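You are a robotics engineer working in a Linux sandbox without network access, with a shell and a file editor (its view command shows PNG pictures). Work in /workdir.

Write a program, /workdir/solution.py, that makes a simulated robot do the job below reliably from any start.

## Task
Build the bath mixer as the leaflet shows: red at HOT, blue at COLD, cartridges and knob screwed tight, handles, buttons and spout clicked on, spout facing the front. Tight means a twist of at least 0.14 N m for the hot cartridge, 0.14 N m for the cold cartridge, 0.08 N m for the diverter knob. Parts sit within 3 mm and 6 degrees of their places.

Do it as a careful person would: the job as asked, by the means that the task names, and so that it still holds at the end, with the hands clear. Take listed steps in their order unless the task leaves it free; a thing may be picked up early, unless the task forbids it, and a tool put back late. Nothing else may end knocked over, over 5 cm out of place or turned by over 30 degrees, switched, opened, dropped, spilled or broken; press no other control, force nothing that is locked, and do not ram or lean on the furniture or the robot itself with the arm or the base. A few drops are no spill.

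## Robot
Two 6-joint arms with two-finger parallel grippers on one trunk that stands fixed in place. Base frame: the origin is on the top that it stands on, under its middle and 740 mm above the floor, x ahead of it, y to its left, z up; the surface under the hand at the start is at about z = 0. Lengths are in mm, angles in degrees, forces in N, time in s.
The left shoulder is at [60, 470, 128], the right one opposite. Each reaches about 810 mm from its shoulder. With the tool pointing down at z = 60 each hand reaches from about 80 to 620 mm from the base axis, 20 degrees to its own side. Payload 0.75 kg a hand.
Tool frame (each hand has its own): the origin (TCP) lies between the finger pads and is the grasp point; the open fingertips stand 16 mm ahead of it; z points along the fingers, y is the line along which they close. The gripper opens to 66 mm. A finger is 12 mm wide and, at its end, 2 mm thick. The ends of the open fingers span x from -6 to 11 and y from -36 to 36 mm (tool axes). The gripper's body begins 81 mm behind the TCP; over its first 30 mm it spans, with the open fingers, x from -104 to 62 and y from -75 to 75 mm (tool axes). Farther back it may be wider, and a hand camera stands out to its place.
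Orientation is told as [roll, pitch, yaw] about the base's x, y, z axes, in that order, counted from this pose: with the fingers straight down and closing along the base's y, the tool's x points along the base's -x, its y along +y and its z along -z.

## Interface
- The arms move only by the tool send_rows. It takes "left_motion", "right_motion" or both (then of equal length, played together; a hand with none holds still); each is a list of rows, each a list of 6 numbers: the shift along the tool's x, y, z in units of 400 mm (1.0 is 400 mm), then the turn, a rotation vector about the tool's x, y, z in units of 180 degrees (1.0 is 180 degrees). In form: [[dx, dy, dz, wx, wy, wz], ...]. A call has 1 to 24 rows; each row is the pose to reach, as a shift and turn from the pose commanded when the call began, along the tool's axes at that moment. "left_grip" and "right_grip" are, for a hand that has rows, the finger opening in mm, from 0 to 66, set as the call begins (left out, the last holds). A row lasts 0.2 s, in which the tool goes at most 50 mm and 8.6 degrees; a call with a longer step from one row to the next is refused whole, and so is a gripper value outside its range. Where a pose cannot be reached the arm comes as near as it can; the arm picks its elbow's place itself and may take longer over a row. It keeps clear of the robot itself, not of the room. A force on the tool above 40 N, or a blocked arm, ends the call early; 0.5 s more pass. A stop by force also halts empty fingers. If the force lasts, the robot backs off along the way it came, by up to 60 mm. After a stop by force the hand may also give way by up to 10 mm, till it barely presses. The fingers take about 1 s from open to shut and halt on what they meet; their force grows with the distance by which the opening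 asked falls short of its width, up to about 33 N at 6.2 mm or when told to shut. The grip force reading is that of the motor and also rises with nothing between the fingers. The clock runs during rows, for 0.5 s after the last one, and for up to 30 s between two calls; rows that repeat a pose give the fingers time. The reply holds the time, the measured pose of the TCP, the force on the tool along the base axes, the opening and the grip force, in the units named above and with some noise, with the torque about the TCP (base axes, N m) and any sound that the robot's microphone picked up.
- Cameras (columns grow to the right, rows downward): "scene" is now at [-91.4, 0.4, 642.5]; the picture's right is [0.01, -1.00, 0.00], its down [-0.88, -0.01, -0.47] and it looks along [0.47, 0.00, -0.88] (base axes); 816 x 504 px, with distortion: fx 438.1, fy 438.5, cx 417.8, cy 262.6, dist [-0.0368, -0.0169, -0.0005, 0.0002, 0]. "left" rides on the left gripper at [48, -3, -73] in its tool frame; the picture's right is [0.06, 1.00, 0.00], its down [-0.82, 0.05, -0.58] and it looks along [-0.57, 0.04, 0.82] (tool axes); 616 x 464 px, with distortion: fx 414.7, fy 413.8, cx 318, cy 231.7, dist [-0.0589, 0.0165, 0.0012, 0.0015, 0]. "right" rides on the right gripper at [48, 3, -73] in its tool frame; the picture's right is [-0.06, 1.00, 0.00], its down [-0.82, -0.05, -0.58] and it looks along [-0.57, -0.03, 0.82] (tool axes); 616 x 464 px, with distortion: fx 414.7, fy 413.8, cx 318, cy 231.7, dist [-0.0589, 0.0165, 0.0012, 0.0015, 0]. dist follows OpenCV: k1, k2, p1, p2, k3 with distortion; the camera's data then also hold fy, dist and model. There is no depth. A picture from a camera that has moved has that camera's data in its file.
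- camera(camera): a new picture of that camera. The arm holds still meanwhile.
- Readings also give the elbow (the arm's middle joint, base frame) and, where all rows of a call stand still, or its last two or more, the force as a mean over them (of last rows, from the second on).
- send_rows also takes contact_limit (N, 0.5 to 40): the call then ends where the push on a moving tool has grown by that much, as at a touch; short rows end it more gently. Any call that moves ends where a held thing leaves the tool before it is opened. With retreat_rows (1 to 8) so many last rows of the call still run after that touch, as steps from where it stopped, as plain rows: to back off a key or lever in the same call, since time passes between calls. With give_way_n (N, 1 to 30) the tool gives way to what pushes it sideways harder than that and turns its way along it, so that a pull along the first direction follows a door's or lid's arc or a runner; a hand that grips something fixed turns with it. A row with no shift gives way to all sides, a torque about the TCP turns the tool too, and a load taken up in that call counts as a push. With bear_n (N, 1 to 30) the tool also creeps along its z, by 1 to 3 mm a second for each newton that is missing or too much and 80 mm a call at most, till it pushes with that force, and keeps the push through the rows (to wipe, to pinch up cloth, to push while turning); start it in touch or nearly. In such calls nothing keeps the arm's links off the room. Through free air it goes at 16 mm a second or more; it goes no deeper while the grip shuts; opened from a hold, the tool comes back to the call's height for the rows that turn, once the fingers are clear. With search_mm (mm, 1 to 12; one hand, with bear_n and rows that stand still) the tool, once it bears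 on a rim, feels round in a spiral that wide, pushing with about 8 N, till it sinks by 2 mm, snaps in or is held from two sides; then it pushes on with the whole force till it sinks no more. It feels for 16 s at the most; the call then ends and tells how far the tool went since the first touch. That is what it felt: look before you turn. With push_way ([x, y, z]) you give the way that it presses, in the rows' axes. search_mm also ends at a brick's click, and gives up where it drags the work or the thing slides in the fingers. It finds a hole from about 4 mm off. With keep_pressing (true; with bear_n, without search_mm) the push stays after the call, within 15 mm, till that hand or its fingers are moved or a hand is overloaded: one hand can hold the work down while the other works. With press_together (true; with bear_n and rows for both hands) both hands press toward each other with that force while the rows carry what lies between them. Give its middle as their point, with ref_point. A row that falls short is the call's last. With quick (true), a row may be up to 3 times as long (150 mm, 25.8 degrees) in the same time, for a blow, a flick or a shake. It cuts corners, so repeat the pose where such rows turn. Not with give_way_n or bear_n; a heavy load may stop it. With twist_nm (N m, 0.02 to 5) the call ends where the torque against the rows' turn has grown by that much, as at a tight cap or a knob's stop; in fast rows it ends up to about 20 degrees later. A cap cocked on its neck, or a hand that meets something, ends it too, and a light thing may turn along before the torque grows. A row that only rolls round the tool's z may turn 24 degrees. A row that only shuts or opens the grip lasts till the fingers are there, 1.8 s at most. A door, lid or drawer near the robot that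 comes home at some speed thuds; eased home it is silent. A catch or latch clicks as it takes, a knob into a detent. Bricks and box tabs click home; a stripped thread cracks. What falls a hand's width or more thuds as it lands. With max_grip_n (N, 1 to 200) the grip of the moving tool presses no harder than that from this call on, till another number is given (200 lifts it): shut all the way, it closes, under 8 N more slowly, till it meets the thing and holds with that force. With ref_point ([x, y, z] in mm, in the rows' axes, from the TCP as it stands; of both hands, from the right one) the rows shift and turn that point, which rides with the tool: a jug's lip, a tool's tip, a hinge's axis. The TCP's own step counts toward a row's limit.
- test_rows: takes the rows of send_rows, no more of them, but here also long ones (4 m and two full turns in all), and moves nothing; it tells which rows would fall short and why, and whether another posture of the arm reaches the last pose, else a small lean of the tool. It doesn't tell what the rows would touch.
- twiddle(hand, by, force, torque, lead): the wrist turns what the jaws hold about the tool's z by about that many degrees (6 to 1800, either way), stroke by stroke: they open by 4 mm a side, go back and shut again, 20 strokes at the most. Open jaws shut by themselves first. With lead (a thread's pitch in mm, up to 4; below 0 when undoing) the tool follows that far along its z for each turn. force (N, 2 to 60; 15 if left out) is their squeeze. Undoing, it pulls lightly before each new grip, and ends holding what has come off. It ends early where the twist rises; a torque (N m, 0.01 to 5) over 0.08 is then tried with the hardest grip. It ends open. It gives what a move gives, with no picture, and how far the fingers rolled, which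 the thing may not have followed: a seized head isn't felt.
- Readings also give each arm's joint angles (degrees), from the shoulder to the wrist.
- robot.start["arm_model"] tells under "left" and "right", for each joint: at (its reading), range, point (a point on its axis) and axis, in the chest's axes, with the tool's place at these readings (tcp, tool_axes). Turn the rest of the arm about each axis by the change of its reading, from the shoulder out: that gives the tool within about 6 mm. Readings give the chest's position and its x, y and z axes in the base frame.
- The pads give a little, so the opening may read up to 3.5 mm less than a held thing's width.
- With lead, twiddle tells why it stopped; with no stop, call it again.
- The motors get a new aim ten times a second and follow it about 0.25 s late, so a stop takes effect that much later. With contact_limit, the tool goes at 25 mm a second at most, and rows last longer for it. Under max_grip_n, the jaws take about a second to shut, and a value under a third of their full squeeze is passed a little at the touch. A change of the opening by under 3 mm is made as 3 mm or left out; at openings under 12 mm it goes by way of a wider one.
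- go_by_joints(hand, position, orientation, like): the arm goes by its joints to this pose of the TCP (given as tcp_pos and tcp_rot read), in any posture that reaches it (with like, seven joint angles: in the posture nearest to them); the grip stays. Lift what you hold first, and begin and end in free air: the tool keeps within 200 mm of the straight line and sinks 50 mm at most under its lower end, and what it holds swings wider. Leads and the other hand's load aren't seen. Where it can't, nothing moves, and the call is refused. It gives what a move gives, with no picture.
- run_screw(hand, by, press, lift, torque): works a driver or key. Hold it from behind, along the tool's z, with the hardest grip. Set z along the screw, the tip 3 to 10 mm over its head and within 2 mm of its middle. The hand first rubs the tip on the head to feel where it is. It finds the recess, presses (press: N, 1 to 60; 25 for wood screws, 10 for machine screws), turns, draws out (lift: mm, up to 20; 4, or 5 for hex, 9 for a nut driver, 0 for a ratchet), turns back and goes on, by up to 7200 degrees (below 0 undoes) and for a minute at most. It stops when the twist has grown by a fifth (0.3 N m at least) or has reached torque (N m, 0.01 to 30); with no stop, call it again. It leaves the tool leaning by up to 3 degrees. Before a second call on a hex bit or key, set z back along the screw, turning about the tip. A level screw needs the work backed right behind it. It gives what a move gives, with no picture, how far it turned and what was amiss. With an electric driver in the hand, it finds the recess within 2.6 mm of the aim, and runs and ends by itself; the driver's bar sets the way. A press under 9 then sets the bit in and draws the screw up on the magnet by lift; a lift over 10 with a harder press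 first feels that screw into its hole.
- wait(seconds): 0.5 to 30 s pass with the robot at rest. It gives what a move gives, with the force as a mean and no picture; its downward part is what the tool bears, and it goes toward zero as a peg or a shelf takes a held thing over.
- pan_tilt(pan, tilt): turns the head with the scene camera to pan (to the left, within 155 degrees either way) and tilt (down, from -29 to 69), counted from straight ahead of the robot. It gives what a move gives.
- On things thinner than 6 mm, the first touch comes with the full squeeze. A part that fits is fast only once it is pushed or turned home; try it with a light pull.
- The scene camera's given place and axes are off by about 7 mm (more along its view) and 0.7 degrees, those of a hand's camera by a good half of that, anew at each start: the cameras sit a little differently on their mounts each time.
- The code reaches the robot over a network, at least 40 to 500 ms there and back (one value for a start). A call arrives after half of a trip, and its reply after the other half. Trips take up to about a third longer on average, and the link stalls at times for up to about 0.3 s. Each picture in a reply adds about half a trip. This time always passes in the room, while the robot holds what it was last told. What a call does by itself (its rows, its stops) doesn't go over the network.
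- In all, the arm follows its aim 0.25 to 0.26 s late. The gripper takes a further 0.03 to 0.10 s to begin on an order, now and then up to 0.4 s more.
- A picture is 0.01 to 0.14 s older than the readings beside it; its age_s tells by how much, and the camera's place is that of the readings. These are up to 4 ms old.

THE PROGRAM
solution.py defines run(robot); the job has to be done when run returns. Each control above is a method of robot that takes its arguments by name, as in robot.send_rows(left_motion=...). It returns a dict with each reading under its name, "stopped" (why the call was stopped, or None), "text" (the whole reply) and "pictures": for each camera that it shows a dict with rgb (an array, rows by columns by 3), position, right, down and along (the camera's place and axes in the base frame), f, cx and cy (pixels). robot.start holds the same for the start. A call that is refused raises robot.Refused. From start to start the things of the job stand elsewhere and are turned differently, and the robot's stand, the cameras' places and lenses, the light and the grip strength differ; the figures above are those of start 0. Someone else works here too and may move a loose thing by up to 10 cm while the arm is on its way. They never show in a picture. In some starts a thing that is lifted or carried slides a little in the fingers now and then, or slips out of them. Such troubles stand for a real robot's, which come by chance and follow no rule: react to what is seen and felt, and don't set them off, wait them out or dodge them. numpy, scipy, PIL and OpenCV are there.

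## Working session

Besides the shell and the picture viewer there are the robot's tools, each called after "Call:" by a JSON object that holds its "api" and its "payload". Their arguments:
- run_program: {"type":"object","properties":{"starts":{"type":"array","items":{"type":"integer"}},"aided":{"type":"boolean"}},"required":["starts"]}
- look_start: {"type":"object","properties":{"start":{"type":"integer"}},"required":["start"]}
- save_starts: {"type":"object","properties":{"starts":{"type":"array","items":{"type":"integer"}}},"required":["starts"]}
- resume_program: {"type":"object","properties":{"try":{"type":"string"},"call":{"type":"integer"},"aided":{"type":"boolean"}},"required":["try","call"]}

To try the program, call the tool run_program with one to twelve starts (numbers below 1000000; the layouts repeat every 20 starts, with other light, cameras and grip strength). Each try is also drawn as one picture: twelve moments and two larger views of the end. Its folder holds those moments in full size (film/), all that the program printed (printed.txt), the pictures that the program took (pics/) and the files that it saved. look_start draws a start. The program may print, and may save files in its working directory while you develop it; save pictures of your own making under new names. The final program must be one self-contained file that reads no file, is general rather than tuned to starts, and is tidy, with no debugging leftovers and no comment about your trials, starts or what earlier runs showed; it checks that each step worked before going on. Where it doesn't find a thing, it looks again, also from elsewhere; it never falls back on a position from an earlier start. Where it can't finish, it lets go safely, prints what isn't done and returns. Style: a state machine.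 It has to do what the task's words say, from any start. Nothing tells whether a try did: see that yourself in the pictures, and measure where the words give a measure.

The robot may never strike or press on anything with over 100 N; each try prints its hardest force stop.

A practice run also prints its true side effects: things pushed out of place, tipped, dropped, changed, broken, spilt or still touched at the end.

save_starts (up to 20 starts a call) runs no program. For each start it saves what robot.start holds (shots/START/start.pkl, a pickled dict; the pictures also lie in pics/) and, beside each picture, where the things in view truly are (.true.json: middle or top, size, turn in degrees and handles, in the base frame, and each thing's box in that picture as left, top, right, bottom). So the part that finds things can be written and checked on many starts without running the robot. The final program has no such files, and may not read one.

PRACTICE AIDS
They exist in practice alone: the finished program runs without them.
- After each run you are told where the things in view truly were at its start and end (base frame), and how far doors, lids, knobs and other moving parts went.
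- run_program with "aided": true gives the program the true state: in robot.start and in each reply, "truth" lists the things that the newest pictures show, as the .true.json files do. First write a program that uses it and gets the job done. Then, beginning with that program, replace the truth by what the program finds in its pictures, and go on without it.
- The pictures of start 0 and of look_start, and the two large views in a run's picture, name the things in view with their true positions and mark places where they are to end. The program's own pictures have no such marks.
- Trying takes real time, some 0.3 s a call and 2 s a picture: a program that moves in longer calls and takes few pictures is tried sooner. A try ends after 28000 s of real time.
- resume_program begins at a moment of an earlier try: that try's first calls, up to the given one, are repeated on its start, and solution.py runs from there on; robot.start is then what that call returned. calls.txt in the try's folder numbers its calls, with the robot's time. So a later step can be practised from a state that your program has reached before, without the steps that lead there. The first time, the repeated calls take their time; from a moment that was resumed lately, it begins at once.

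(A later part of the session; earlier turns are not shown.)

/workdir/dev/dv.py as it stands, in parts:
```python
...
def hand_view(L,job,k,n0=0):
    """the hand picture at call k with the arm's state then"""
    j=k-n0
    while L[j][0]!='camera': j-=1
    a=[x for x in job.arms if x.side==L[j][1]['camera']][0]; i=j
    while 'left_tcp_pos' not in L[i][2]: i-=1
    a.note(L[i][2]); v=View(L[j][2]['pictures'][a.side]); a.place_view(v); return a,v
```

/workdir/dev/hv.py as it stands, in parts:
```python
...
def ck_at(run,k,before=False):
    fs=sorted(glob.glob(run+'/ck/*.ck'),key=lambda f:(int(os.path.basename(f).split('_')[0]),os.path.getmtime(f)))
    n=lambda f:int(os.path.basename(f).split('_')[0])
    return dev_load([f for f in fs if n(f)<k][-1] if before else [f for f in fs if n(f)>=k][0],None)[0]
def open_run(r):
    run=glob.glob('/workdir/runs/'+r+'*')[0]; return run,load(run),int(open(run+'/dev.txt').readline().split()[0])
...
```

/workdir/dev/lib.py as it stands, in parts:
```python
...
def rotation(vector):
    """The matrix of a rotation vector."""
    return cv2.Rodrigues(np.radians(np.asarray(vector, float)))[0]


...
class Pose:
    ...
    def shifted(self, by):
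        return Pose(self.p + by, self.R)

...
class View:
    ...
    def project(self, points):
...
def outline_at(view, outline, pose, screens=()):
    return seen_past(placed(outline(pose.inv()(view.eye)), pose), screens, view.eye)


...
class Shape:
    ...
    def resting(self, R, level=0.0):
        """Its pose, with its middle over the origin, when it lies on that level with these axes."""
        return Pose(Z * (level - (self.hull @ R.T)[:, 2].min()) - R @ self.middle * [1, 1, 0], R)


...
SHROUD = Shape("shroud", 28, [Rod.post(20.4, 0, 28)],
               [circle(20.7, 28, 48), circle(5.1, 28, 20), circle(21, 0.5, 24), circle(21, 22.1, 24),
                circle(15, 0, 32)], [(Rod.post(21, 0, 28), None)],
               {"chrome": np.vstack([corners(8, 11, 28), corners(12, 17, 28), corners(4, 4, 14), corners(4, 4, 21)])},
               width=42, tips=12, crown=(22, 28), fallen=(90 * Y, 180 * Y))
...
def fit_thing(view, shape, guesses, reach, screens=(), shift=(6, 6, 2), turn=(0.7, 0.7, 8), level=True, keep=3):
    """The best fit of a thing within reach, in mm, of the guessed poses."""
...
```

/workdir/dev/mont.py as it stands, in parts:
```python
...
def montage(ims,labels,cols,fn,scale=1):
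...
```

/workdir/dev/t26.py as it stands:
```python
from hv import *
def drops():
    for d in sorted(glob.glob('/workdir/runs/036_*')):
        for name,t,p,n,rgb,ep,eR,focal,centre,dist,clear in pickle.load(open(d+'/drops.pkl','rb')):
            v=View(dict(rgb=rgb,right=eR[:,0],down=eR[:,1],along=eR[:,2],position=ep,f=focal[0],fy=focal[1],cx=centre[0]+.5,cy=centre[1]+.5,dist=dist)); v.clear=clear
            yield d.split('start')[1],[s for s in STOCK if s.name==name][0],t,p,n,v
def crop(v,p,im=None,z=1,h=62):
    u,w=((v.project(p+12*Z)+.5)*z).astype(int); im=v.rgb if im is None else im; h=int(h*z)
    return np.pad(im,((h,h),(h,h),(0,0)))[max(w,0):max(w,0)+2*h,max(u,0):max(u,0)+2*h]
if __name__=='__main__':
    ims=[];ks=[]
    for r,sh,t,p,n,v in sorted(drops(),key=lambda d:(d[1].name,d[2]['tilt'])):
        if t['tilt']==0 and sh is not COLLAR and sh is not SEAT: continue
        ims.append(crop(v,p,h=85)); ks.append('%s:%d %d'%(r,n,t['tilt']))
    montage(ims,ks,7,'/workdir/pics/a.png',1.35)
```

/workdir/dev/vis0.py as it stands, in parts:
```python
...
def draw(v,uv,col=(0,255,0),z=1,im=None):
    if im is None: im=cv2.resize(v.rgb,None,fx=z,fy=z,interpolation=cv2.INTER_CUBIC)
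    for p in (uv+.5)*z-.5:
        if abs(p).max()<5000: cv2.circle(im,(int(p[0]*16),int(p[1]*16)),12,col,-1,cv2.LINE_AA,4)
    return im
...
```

```bash
cd /workdir/dev; export OMP_NUM_THREADS=1; cat t31.py; cat > t47.py <<'E'
from hv import *
run,L,n0=open_run('042_start2'); ims=[]
for k in (699,701):
    job=ck_at(run,k); a,v=hand_view(L,job,k,n0); t=job.thing; c=v.project(t.middle).astype(int)*4
    crop=lambda im:im[max(c[1]-240,0):c[1]+240,c[0]-260:c[0]+260]
    ims.append(crop(draw(v,np.zeros((0,6)),z=4)))
    for tip in (0,180):
        g=SHROUD.resting(rotation(tip*Y)).shifted(t.middle*[1,1,0]); f=fit_thing(v,SHROUD,[g],6,(),(6,6,3),(2,2,8),keep=5); print(k,tip,f.support,f.score,f.middle)
        ims.append(crop(draw(v,outline_at(v,SHROUD.outline,f.pose),(255,0,0),z=4)))
ims=[cv2.resize(i,(520,480)) for i in ims]
montage(ims,list('abcdef'),3,'/workdir/pics/a.png',1)
E
python3 t47.py
```

```text
from t26 import *
ims=[];ks=[]
for r,sh,t,p,n,v in sorted(drops(),key=lambda d:(d[1].name,d[2]['tilt'])):
    if len(sys.argv)>1 and not any(a in sh.name for a in sys.argv[1].split(',')): continue
    px=v.project(p+10*Z); res=[]
    lev=max(t['centre'][2]-t['size'][2]/2,0) if 0 else 0
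    for vec in (0*Y,)+sh.fallen:
        g=guesses_at(v,sh,rotation(vec),lev,sh.middle,px)
        res.append(fit_thing(v,sh,g,22,(),(6,6,3),(3,3,8) if 10<norm(vec)<170 else (.7,.7,8),keep=5))
    b=max(res,key=lambda s:s.score+s.evidence)
    print('%-8s %s:%d T%3.0f z%2.0f |'%(sh.name[:8],r,n,t['tilt'],t['centre'][2]),' '.join('%s%.0f:%.2f/%.2f'%('*' if s is b else '',s.pose.tilt,s.support,s.score) for s in res))
    if t['tilt']>5: ims.append(crop(v,p,draw(v,outline_at(v,sh.outline,b.pose),z=1.6),1.6,h=75)); ks.append('%s:%d %d>%d'%(r,n,t['tilt'],b.pose.tilt))
montage(ims,ks,6,'/workdir/pics/a.png',1)
699 0 0.7142857142857143 0.5767567242894854 [336.63 204.81  15.7 ]
699 180 0.8529411764705882 0.5419419425375321 [336.66 204.78  15.2 ]
701 0 0.7115384615384616 0.501720952299925 [336.67 204.67  15.72]
701 180 0.8118811881188119 0.38583052158355713 [336.68 204.66  15.42]
```

View /workdir/pics/a.png

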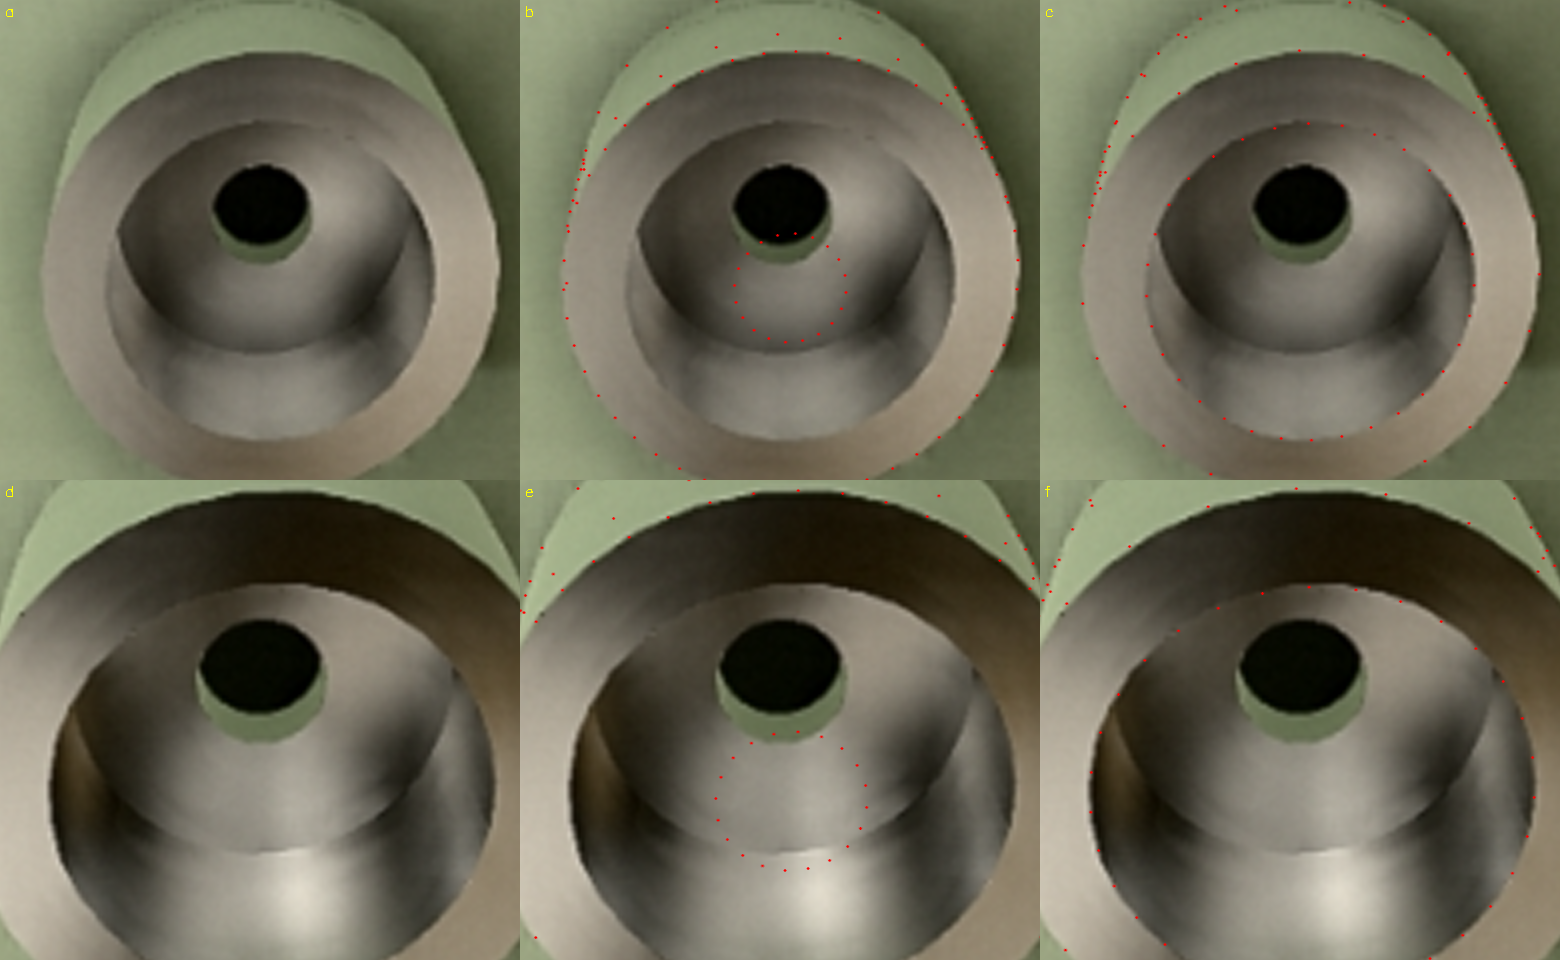

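```bash
cd /workdir/dev; export OMP_NUM_THREADS=1; cat t26.py | head -40; cat t33.py
```

```text
from hv import *
def drops():
    for d in sorted(glob.glob('/workdir/runs/036_*')):
        for name,t,p,n,rgb,ep,eR,focal,centre,dist,clear in pickle.load(open(d+'/drops.pkl','rb')):
            v=View(dict(rgb=rgb,right=eR[:,0],down=eR[:,1],along=eR[:,2],position=ep,f=focal[0],fy=focal[1],cx=centre[0]+.5,cy=centre[1]+.5,dist=dist)); v.clear=clear
            yield d.split('start')[1],[s for s in STOCK if s.name==name][0],t,p,n,v
def crop(v,p,im=None,z=1,h=62):
    u,w=((v.project(p+12*Z)+.5)*z).astype(int); im=v.rgb if im is None else im; h=int(h*z)
    return np.pad(im,((h,h),(h,h),(0,0)))[max(w,0):max(w,0)+2*h,max(u,0):max(u,0)+2*h]
if __name__=='__main__':
    ims=[];ks=[]
    for r,sh,t,p,n,v in sorted(drops(),key=lambda d:(d[1].name,d[2]['tilt'])):
        if t['tilt']==0 and sh is not COLLAR and sh is not SEAT: continue
        ims.append(crop(v,p,h=85)); ks.append('%s:%d %d'%(r,n,t['tilt']))
    montage(ims,ks,7,'/workdir/pics/a.png',1.35)
"""regression: APPROACH / GRASP looks of logged runs with the present update()"""
from hv import *
import io, multiprocessing as mp
def one(run):
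    L=load(run); n0=int(open(run+'/dev.txt').readline().split()[0]); out=[]
    old={int(l.split()[0]):l.split(']')[1].split() for l in open(run+'/dev.txt') if ' seen [' in l}
    fs=sorted(glob.glob(run+'/ck/*.ck'),key=lambda f:(int(os.path.basename(f).split('_')[0]),os.path.getmtime(f)))
    for f,g in zip(fs,fs[1:]):
        st=os.path.basename(f).split('_',1)[1][:-3]
        if st not in sys.argv[2].split(','): continue
        job,_=dev_load(f,None); k=int(os.path.basename(f).split('_')[0])+1; th=job.thing
        if len(sys.argv)>3 and not any(a in th.shape.name for a in sys.argv[3].split(',')): continue
        while k-n0<len(L) and L[k-n0][0]!='camera': k+=1
        if k not in old or k>int(os.path.basename(g).split('_')[0]): continue
        a,v=hand_view(L,job,k,n0); lib._DEV['file']=s=io.StringIO(); t0=th.pose.tilt; t=time.time()
        ok=job.table.update(v,th,22 if st=='APPROACH' else 6); lines=s.getvalue().splitlines()
        nxt=dev_load(g,None)[0]
        seen=[l for l in lines if ' seen ' in l][-1].split(']')[1].split(); lies=[l.split('lies ')[1] for l in lines if ' lies ' in l]
        out.append(dict(run=run[-11:],k=k,st=st,name=th.shape.name,ok=ok,t0=t0,t1=th.pose.tilt,old=float(old[k][1]),new=float(seen[1]),lies=lies[-1] if lies else '',d=th.pose.p-nxt.thing.pose.p,dt=time.time()-t))
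    return out
if __name__=='__main__':
    runs=sorted(r for p in sys.argv[1].split(',') for r in glob.glob('/workdir/runs/'+p+'*'))
    res=[o for r in mp.Pool(2).map(one,runs,1) for o in r]; pickle.dump(res,open('reg.pkl','wb'))
    for key in sorted({(o['st'],o['name']) for o in res}):
        g=[o for o in res if (o['st'],o['name'])==key and o['old']>.45]
        if not g: continue
        marg=[float(o['lies'].split()[1])-max([float(x.split(':')[1]) for x in o['lies'].split()[2:] if abs(float(x.split(':')[0])-o['t0'])>15] or [0]) for o in g if o['lies']]
        print(*key,len(g),'old',np.percentile([o['old'] for o in g],[0,50]),'new',np.percentile([o['new'] for o in g],[0,50]),'d',np.median([o['d'] for o in g],0),'margin',np.percentile(marg or [0],[0,10,50]),'dt %.1f'%np.mean([o['dt'] for o in g]))
    for o in res:
        if o['ok']!=(o['old']>.45) or abs(o['t0']-o['t1'])>15: print(o['run'],o['k'],o['st'],o['name'],o['ok'],o['old'],o['new'],o['lies'])
```

```bash
cd /workdir/dev; ls; wc -l src/*; ls /workdir/runs | tail -20; df -h /workdir | tail -1
```

```text
__pycache__
a1.py
a2.py
base.py
body.py
body2.py
body3.py
bodyfit.py
build.py
cal.pkl
cl.sh
cp.py
devhooks.py
dv.py
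e1.py
e10.py
e11.py
e12.py
e2.py
e22.py
e3.py
e30.py
e31.py
e36.py
e4.py
e5.py
e6.py
e7.py
e8.py
e9.py
ed.py
fing.py
fing2.py
fr.pkl
fr.py
fr2.py
fr3.py
fr4.py
fr5.py
frb.py
gm.pkl
gm.py
gm2.py
gm3.pkl
gm3.py
gm4.py
gm5.py
gm6.py
harness.py
harness2.py
hv.py
lay.py
lg.sh
lib.py
mont.py
multi.py
p1.py
p2.py
p3.py
p4.py
p5.py
plan.txt
reg.pkl
rows.pkl
rw.py
rw2.py
sel.py
shapes0.py
sp1.py
sp2.py
sp3.py
sp4.py
src
src_028
src_032
src_035
src_037
src_old1
src_old2
t1.py
t10.py
t11.py
t12.py
t13.py
t14.py
t15.py
t16.py
t17.py
t18.py
t19.py
t2.py
t20.py
t21.py
t21b.py
t22.py
t23.py
t24.py
t25.py
t26.py
t27.py
t28.py
t29.py
t3.py
t30.py
t31.py
t32.py
t33.py
t34.py
t35.py
t36.py
t37.py
t38.py
t39.py
t4.py
t40.py
t41.py
t42.py
t43.py
t44.py
t45.py
t46.py
t47.py
t5.py
t6.py
t7.py
t8.py
t9.py
tw.py
v016.pkl
vis0.py
    14 src/00_head.py
   215 src/10_geometry.py
   272 src/20_vision.py
    66 src/30_body.py
   165 src/35_parts.py
    77 src/36_finding.py
   332 src/40_arm.py
   170 src/50_table.py
    34 src/55_steps.py
   276 src/60_planning.py
   647 src/70_job.py
  2268 total
035_start65
035_start66
035_start67
035_start68
035_start69
035_start70
035_start74
036_start0
036_start10
036_start2
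036_start4
036_start6
036_start8
037_start6
038_start0
039_start2
040_start71
040_start72
041_start72
042_start2
/dev/vda        252G  3.3G   78G   5% /
```

```bash
cd /workdir/dev; cat src/00_head.py src/10_geometry.py src/20_vision.py
```

```text
"""Builds the bath mixer of the leaflet with two soft arms and three cameras.

Lengths are in mm and angles in degrees. Things are found by fitting their outlines to the edges
in a picture. The mixer body is the gauge for everything else: it corrects the head camera and
calibrates both arms. The job itself is the state machine in class Job, at the end.
"""
import copy
from dataclasses import dataclass, field
from enum import Enum, auto
from functools import cached_property

import cv2
import numpy as np
from scipy.optimize import least_squares
# ---------------------------------------------------------------- geometry

X, Y, Z = np.eye(3)
DOWN = np.diag([-1.0, 1.0, -1.0])


def norm(v):
    return float(np.linalg.norm(v))


def unit(v):
    return np.asarray(v, float) / (norm(v) + 1e-12)


def wrap(angle, period=360.0):
    return (angle + period / 2) % period - period / 2


def heading(v):
    return float(np.degrees(np.arctan2(v[1], v[0])))


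def angle_between(a, b):
    return float(np.degrees(np.arccos(np.clip(unit(a) @ unit(b), -1, 1))))


def rotation(vector):
    """The matrix of a rotation vector."""
    return cv2.Rodrigues(np.radians(np.asarray(vector, float)))[0]


def rotation_vector(matrix):
    skew = np.array([matrix[2, 1] - matrix[1, 2], matrix[0, 2] - matrix[2, 0],
                     matrix[1, 0] - matrix[0, 1]]) / 2
    cosine = (np.trace(matrix) - 1) / 2
    if cosine < -0.99:
        return np.degrees(cv2.Rodrigues(matrix)[0].ravel())
    return unit(skew) * np.degrees(np.arctan2(norm(skew), cosine))


def turn_onto(a, b):
    """The smallest rotation that takes direction a to direction b."""
    return rotation(unit(np.cross(a, b)) * angle_between(a, b))


def orthonormal(matrix):
    u, _, vt = np.linalg.svd(np.asarray(matrix, float))
    return u @ vt


class Pose:
    """A position p and axes R (columns)."""

    def __init__(self, p=(0, 0, 0), R=np.eye(3)):
        self.p = np.array(p, float)
        self.R = np.array(R, float)

    @staticmethod
    def upright(p, yaw=0.0):
        return Pose(p, rotation(yaw * Z))

    def __matmul__(self, other):
        return Pose(self.p + self.R @ other.p, self.R @ other.R)

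    def __call__(self, points):
        return np.asarray(points, float) @ self.R.T + self.p

    def inv(self):
        return Pose(-self.R.T @ self.p, self.R.T)

    def shifted(self, by):
        return Pose(self.p + by, self.R)

    def turned(self, R, about):
        return Pose(about + R @ (self.p - about), R @ self.R)

    def toward(self, other, share):
        turn = rotation_vector(other.R @ self.R.T)
        return Pose(self.p + share * (other.p - self.p), rotation(share * turn) @ self.R)

    @property
    def yaw(self):
        return heading(self.R[:, 0])

    @property
    def tilt(self):
        return angle_between(self.R[:, 2], Z)


@dataclass
class Rod:
    """A solid cylinder from a to b."""
    a: np.ndarray
    b: np.ndarray
    r: float

    def __post_init__(self):
        self.a, self.b = np.array(self.a, float), np.array(self.b, float)
        self.length = norm(self.b - self.a)
        self.axis = (self.b - self.a) / self.length
        self.middle, self.bound = (self.a + self.b) / 2, np.hypot(self.length / 2, self.r)

    @staticmethod
    def post(r, z0, z1, x=0.0, y=0.0):
        return Rod([x, y, z0], [x, y, z1], r)

    def at(self, pose):
        return Rod(pose(self.a), pose(self.b), self.r)

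    def skin(self, spacing=12.0):
        """Points on its surface."""
        ring = corners(4 * int(2 * self.r / spacing + 1.5), self.r, 0) @ turn_onto(Z, self.axis + 1e-6 * X).T
        return np.vstack([at + ring for at in np.linspace(self.a, self.b, int(self.length / spacing) + 2)])

    def distance(self, points):
        along = (points - self.a) @ self.axis
        off = np.linalg.norm(points - self.a - along[:, None] * self.axis, axis=1) - self.r
        out = np.abs(along - self.length / 2) - self.length / 2
        return np.hypot(np.maximum(off, 0), np.maximum(out, 0)) + np.minimum(np.maximum(off, out), 0)

    def hides(self, points, eye):
        """Which of the points lie behind the rod, seen from the eye."""
        sight = eye - points
        sight /= np.linalg.norm(sight, axis=1)[:, None]
        height, climb = (points - self.a) @ self.axis, sight @ self.axis
        start = points - self.a - height[:, None] * self.axis
        across = sight - climb[:, None] * self.axis
        a, b = (across ** 2).sum(1) + 1e-12, (start * across).sum(1)
        root = np.sqrt(np.maximum(b * b - a * ((start ** 2).sum(1) - self.r ** 2), 0))
        climb = np.where(np.abs(climb) < 1e-9, 1e-9, climb)
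        ends = np.sort([-height / climb, (self.length - height) / climb], axis=0)
        enter = np.maximum(np.maximum((-b - root) / a, ends[0]), 0)
        return np.minimum((-b + root) / a, ends[1]) - enter > 1.5


@dataclass
class Box:
    """A solid box with its middle at pose."""
    pose: Pose
    half: tuple

    def __post_init__(self):
        self.middle, self.bound = self.pose.p, norm(self.half)

    def at(self, pose):
        return Box(pose @ self.pose, self.half)

    def skin(self, spacing=16.0):
        """Points on its surface."""
        steps = [np.linspace(-1, 1, int(2 * half / spacing) + 2) for half in self.half]
        grid = np.stack(np.meshgrid(*steps), -1).reshape(-1, 3)
        return self.pose(grid[np.abs(grid).max(1) == 1] * self.half)

    def distance(self, points):
        out = np.abs((points - self.pose.p) @ self.pose.R) - self.half
        return np.linalg.norm(np.maximum(out, 0), axis=1) + np.minimum(out.max(1), 0)

    def hides(self, points, eye):
        start = (points - self.pose.p) @ self.pose.R
        sight = (eye - points) @ self.pose.R
        sight /= np.linalg.norm(sight, axis=1)[:, None]
        sight = np.where(np.abs(sight) < 1e-9, 1e-9, sight)
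        ends = np.sort([(-start - self.half) / sight, (self.half - start) / sight], axis=0)
        return ends[1].min(1) - np.maximum(ends[0].max(1), 0) > 1.5


def gaps(points, solids, far=40.0):
    """The distance from the points to each solid, up to far."""
    low, high = points.min(0), points.max(0)
    middles = np.array([solid.middle for solid in solids]).reshape(-1, 3)
    near = np.linalg.norm(middles - middles.clip(low, high), axis=1) - [solid.bound for solid in solids] < far
    return np.array([min(solid.distance(points).min(), far) if close else far for solid, close in zip(solids, near)])


# A curve is an array with a point and its tangent in each row.

def circle(r, z, count=40, x=0.0, y=0.0):
    a = (np.arange(count) + 0.5) * 2 * np.pi / count
    return np.c_[x + r * np.cos(a), y + r * np.sin(a), z + 0 * a, -np.sin(a), np.cos(a), 0 * a]


def line(a, b, count=10, trim=0.08):
    a, b = np.array(a, float), np.array(b, float)
    share = np.linspace(trim, 1 - trim, count)[:, None]
    return np.c_[a + share * (b - a), np.tile(unit(b - a), (count, 1))]


def polygon(points, count=8, trim=0.12):
    return np.vstack([line(a, b, count, trim) for a, b in zip(points, np.roll(points, -1, 0))])


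def corners(count, r, z, turn=0.0):
    a = np.radians(turn + np.arange(count) * 360 / count)
    return np.c_[r * np.cos(a), r * np.sin(a), z + 0 * a]


def flanks(rod, eye, count=6, end_r=None):
    """The two lines that bound a rod (with end_r, a cone) for the eye."""
    to_eye = eye - rod.a
    to_eye = to_eye - rod.axis * (to_eye @ rod.axis)
    near = min(rod.r / (norm(to_eye) + 1e-9), 0.99)
    side = np.cross(rod.axis, unit(to_eye)) * np.sqrt(1 - near * near)
    spokes = [near * unit(to_eye) + sign * side for sign in (1, -1)]
    return np.vstack([line(rod.a + rod.r * s, rod.b + (end_r or rod.r) * s, count, 0.12) for s in spokes])


def placed(curve, pose):
    return np.c_[pose(curve[:, :3]), curve[:, 3:] @ pose.R.T]


def seen_past(curve, solids, eye):
    """The part of a curve that the solids do not hide."""
    for solid in solids:
        curve = curve[~solid.hides(curve[:, :3], eye)]
    return curve
# ---------------------------------------------------------------- pictures and outline fitting

DIRECTIONS = 12
PAD = 200       # blurred edge maps have this border, so that outlines may slide out of the picture


def ramp(values, low, high):
    return np.clip((values - low) / (high - low), 0, 1)


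def table_colour(rgb):
    """The colour of the green table top in a picture that shows a fair part of it."""
    pixels = rgb.reshape(-1, 3)[::7] + 1.0
    pixels = pixels[pixels[:, 1] > 45]
    red, blue = np.log(pixels[:, [0, 2]] / pixels[:, 1:2]).T
    plain = (red < 0.15) & (np.abs(blue + 0.2) < 0.45)
    pixels, tint = pixels[plain], (red + blue)[plain]
    level = np.percentile(tint, 15)
    for _ in range(4):
        level = np.median(tint[np.abs(tint - level) < 0.07])
    return np.median(pixels[np.abs(tint - level) < 0.07], axis=0)


class View:
    """A picture with the pose of its camera (x right, y down, z along)."""

    def __init__(self, picture, table=None):
        self.rgb = np.asarray(picture["rgb"])
        self.height, self.width = self.rgb.shape[:2]
        self.smooth = cv2.GaussianBlur(self.rgb.astype(np.float32), (0, 0), 0.8)
        axes = np.array([picture["right"], picture["down"], picture["along"]], float).T
        self.pose = Pose(picture["position"], orthonormal(axes))
        self.focal = np.array([picture["f"], picture.get("fy", picture["f"])], float)
        self.centre = np.array([picture["cx"], picture["cy"]], float) - 0.5
        self.dist = np.array(picture.get("dist", np.zeros(5)), float)
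        self.clear = np.ones((self.height, self.width), bool)
        self.table = table_colour(self.smooth) if table is None else table
        self.screens = []       # what stands between the camera and the table
        self._paints, self._energy = None, {}

    @property
    def eye(self):
        return self.pose.p

    def project(self, points):
        local = (np.asarray(points, float) - self.pose.p) @ self.pose.R
        depth = np.maximum(local[..., 2], 1.0)
        x, y = np.clip(local[..., 0] / depth, -1.6, 1.6), np.clip(local[..., 1] / depth, -1.6, 1.6)
        r2 = np.minimum(x * x + y * y, 2.0)
        k1, k2, p1, p2, k3 = self.dist
        radial = 1 + r2 * (k1 + r2 * (k2 + r2 * k3))
        bent = [x * radial + 2 * p1 * x * y + p2 * (r2 + 2 * x * x),
                y * radial + p1 * (r2 + 2 * y * y) + 2 * p2 * x * y]
        return np.stack(bent, -1) * self.focal + self.centre

    def rays(self, pixels):
        flat = (np.array(pixels, float).reshape(-1, 1, 2) - self.centre) / self.focal
        if not len(flat):
            return np.zeros((0, 3))
        flat = cv2.undistortPoints(flat, np.eye(3), self.dist).reshape(-1, 2)
        return np.c_[flat, np.ones(len(flat))] @ self.pose.R.T

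    def on_level(self, pixels, z):
        """Where the rays of these pixels meet the level z."""
        rays = self.rays(pixels)
        return self.eye + rays * ((z - self.eye[2]) / np.minimum(rays[:, 2], -1e-3))[:, None]

    def scale(self, point):
        """Pixels to a mm at that point."""
        return self.focal[0] / max((point - self.eye) @ self.pose.R[:, 2], 20.0)

    def shows(self, pixels, margin=3):
        inside = ((pixels > margin) & (pixels < np.array([self.width, self.height]) - 1 - margin)).all(1)
        column, row = np.round(pixels[inside]).astype(int).T
        inside[inside] = self.clear[row, column]
        return inside

    def paints(self):
        """For each paint a map, from 0 to 1, of how well the pixels match it."""
        if self._paints is None:
            ratio = np.log((self.smooth + 8) / (self.table + 8)).astype(np.float32)
            light, red, blue = ratio[..., 1], ratio[..., 0] - ratio[..., 1], ratio[..., 2] - ratio[..., 1]
            lit = ramp(ratio.max(2), -1.5, -1.0)
            plain = ramp(np.hypot(red - 0.1, blue - 0.1), 0.16, 0.09)
            self._paints = {
                "table": ramp(np.hypot(red, 0.7 * blue + 0.01), 0.1, 0.05) * lit,
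                "black": ramp(ratio.max(2), -0.8, -1.3),
                "chrome": plain * ramp(red + blue, 0.04, 0.13) * ramp(light, -1.7, -1.2),
                "white": plain * ramp(red + blue, 0.04, 0.12) * ramp(light, -0.1, 0.2),
                "brass": ramp(blue, -0.35, -0.6) * ramp(red, 0.1, 0.2) * ramp(red, 0.85, 0.65) * lit,
                "wood": ramp(np.hypot(red - 0.32, 0.6 * (blue + 0.22)), 0.2, 0.12) * lit,
                "red": ramp(red + 0.35 * np.minimum(blue, 0), 0.35, 0.6) * lit,
                "blue": ramp(blue - red, 0.2, 0.45) * ramp(blue, 0.1, 0.25) * ramp(ratio[..., 2], -1.6, -1.1)}
            self._paints["coloured"] = np.maximum(self._paints["red"], self._paints["blue"])
        return self._paints

    def match(self, paint, points):
        """How well those of the points that are in view match a paint."""
        pixels = self.project(points).reshape(-1, 2)
        column, row = np.round(pixels[self.shows(pixels, 1)]).astype(int).T
        return self.paints()[paint][row, column]

    def sample(self, paint, points):
        """A paint's map at a two-way array of points; 0 out of view."""
        pixels = self.project(points).astype(np.float32)
        return cv2.remap(self.paints()[paint], pixels, None, cv2.INTER_LINEAR)

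    def without(self, solids):
        """The view with these solids blotted out; the larger they are, the wider the margin."""
        covered = np.zeros((self.height, self.width), np.uint8)
        for solid in solids:
            points = solid.skin()
            points = points[(points - self.eye) @ self.pose.R[:, 2] > 30]
            if len(points):
                hull = cv2.convexHull(np.round(self.project(points)).astype(np.int32))
                cv2.fillConvexPoly(covered, hull, 1)
                cv2.polylines(covered, [hull], True, 1, 1 + int((4 + solid.bound / 28) * self.scale(points.mean(0))))
        self.paints(), self.energy()
        rest = copy.copy(self)
        rest.clear = self.clear & (covered == 0)
        return rest

    def peaks(self, paint, blur):
        """The pixels where a paint is denser than around them, best first."""
        cover = self.paints()[paint] * self.clear
        density = cv2.GaussianBlur(cover, (0, 0), blur) - cv2.GaussianBlur(cover, (0, 0), 3 * blur)
        rows, columns = np.nonzero((density >= cv2.dilate(density, np.ones((2 * int(blur) + 3,) * 2)))
                                   & (density > 0.07))
        return np.c_[columns, rows][np.argsort(-density[rows, columns])]

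    def extent(self, paint, pixel):
        """About how many pixels wide the patch of a paint is that a pixel lies in."""
        painted = self.paints()[paint] > 0.6
        _, labels, sizes, _ = cv2.connectedComponentsWithStats(painted.astype(np.uint8))
        label = labels[int(pixel[1]), int(pixel[0])]
        return np.sqrt(sizes[label, cv2.CC_STAT_AREA]) if label else 0.0

    def patches(self, paint, least=4):
        """The middle pixels of the patches of a paint."""
        _, _, sizes, middles = cv2.connectedComponentsWithStats((self.paints()[paint] > 0.5).astype(np.uint8))
        return middles[1:][sizes[1:, cv2.CC_STAT_AREA] >= least]

    def trace(self, curve):
        """The pixels of a curve and its normals there."""
        pixels = self.project(curve[:, :3])
        along = self.project(curve[:, :3] + 0.1 * curve[:, 3:]) - pixels
        along /= np.linalg.norm(along, axis=1)[:, None] + 1e-12
        return pixels, np.c_[along[:, 1], -along[:, 0]]

    def energy(self, blur=0.0):
        """For each direction a map, from 0 to 1, of how clearly an edge runs across it."""
        if blur not in self._energy and blur:
            self._energy[blur] = [np.pad(cv2.GaussianBlur(m, (0, 0), blur), PAD) for m in self.energy()]
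        elif blur not in self._energy:
            gx, gy = cv2.Sobel(self.smooth, -1, 1, 0) / 8, cv2.Sobel(self.smooth, -1, 0, 1) / 8
            xx, xy, yy = [cv2.transform(m, np.ones((1, 3)) / 3) for m in (gx * gx, gx * gy, gy * gy)]
            maps = []
            for a in np.arange(DIRECTIONS) * np.pi / DIRECTIONS:
                c, s = float(np.cos(a)), float(np.sin(a))
                across = np.maximum(xx * c * c + 2 * xy * c * s + yy * s * s, 0)
                edge = np.maximum(np.sqrt(across) - 2 * np.sqrt(np.maximum(xx + yy - across, 0)) - 0.5, 0)
                maps.append(edge / (edge + 3) * self.clear)
            self._energy[blur] = maps
        return self._energy[blur]

    def nearest_edges(self, pixels, normals, reach):
        """The offset along each normal to the likeliest edge within reach, and its strength."""
        steps = np.arange(-reach - 1, reach + 1.01, 0.5)
        along = np.c_[-normals[:, 1], normals[:, 0]]
        profile = 0
        for aside in (-1, 0, 1):
            at = (pixels + aside * along)[:, None] + steps[None, :, None] * normals[:, None]
            profile = profile + cv2.remap(self.smooth, at.astype(np.float32), None, cv2.INTER_CUBIC,
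                                          borderMode=cv2.BORDER_REPLICATE) / 3
        slope = np.sqrt(((profile[:, 2:] - profile[:, :-2]) ** 2).mean(2))
        before, here, after = slope[:, :-2], slope[:, 1:-1], slope[:, 2:]
        steps = steps[2:-2]
        peaks = here * ((here >= before) & (here > after))
        merit = peaks / (peaks + 4) * np.exp(-0.5 * (steps / (0.7 * reach)) ** 2)
        best = np.arange(len(pixels)), merit.argmax(1)
        bend = np.minimum(before[best] - 2 * here[best] + after[best], -1e-6)
        return steps[best[1]] + np.clip(0.25 * (before[best] - after[best]) / bend, -0.5, 0.5), peaks[best]


@dataclass
class Fit:
    """A fitted pose, the share of the outline that lies on edges, and how firm the fit is."""
    pose: Pose
    support: float = 0.0
    count: int = 0
    information: np.ndarray = None


def direction_bins(normals):
    return np.round(np.arctan2(normals[:, 1], normals[:, 0]) * DIRECTIONS / np.pi).astype(int) % DIRECTIONS


def outline_at(view, outline, pose, screens=()):
    return seen_past(placed(outline(pose.inv()(view.eye)), pose), screens, view.eye)


def search(view, outline, guesses, reach, screens=(), blur=1.5, keep=1, level=False):
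    """Slides each guessed pose up to reach pixels over the picture; gives the best poses.

    They keep their distance from the camera or, with level, their height.
    """
    reach = min(int(reach), PAD // 2)
    size, maps = 2 * reach + 1, view.energy(blur)
    offsets = np.arange(-reach, reach + 1) / (reach + 1e-9)
    favour = 1 - 0.08 * (offsets[:, None] ** 2 + offsets[None] ** 2)
    found = []
    for guess in guesses:
        curve = outline_at(view, outline, guess, screens)
        pixels, normals = view.trace(curve)
        near = ((pixels > -reach) & (pixels < np.array([view.width, view.height]) - 1 + reach)).all(1)
        if near.sum() < 8:
            continue
        score = np.zeros((size, size), np.float32)
        for (u, v), k in zip(np.round(pixels[near]).astype(int) + PAD - reach, direction_bins(normals[near])):
            score += maps[k][v:v + size, u:u + size]
        score *= favour / len(curve)
        middle = curve[near, :3].mean(0)
        depth = (middle - view.eye) @ view.pose.R[:, 2]
        for _ in range(keep):
            v, u = np.unravel_index(score.argmax(), score.shape)
            pixel = view.project(middle) + [u - reach, v - reach]
            there = view.on_level(pixel, middle[2])[0] if level else view.eye + view.rays(pixel)[0] * depth
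            found.append((float(score[v, u]), guess.shifted(there - middle)))
            score[max(v - 8, 0):v + 9, max(u - 8, 0):u + 9] = 0
    return [pose for _, pose in sorted(found, key=lambda item: -item[0])[:keep]]


def refine(view, outline, pose, shift, turn, screens=(), reaches=(5, 3, 2), prior=None, pivot=None):
    """Pulls an outline onto the nearest edges.

    shift and turn tell how far the pose may be off the prior, along and about the axes of the
    view's frame; it turns about the pivot.
    """
    prior = prior or pose
    anchor = np.zeros(3) if pivot is None else prior.inv()(pivot)
    stiffness = 1 / np.r_[np.broadcast_to(shift, 3), np.broadcast_to(turn, 3)].clip(1e-3) ** 2
    fit = Fit(pose)
    for reach in reaches:
        curve = outline_at(view, outline, pose, screens)
        pixels, normals = view.trace(curve)
        shown = view.shows(pixels)
        if shown.sum() < 8:
            return Fit(pose)
        points, pixels, normals = pose.inv()(curve[shown, :3]), pixels[shown], normals[shown]
        offsets, strength = view.nearest_edges(pixels, normals, reach)
        edges = pixels + offsets[:, None] * normals
        for _ in range(3):
            world, centre = pose(points), pose(anchor)
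            now = view.project(world)
            miss = ((now - edges) * normals).sum(1)
            slope = np.stack([((view.project(world + 0.01 * axis) - now) * normals).sum(1) / 0.01
                              for axis in (X, Y, Z)], 1)
            jacobian = np.c_[slope, np.radians(np.cross(world - centre, slope))]
            weight = (strength > 2) * strength / (strength + 3) / (1 + (miss / (reach / 4)) ** 2)
            information = jacobian.T @ (jacobian * weight[:, None])
            drift = np.r_[centre - prior(anchor), rotation_vector(pose.R @ prior.R.T)]
            step = -np.linalg.solve(information + np.diag(stiffness),
                                    jacobian.T @ (miss * weight) + stiffness * drift)
            pose = pose.turned(rotation(step[3:]), centre).shifted(step[:3])
        column, row = np.round(edges).astype(int).clip(0, [view.width - 1, view.height - 1]).T
        clarity = np.array([view.energy()[k][v, u] for k, v, u in zip(direction_bins(normals), row, column)])
        fit = Fit(pose, float(np.mean((np.abs(miss) < 1.0) & (clarity > 0.25))), len(miss), information)
    return fit


def nearer_and_farther(view, poses, depths):
    return [pose.shifted(unit(pose.p - view.eye) * depth) for pose in poses for depth in depths]
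```

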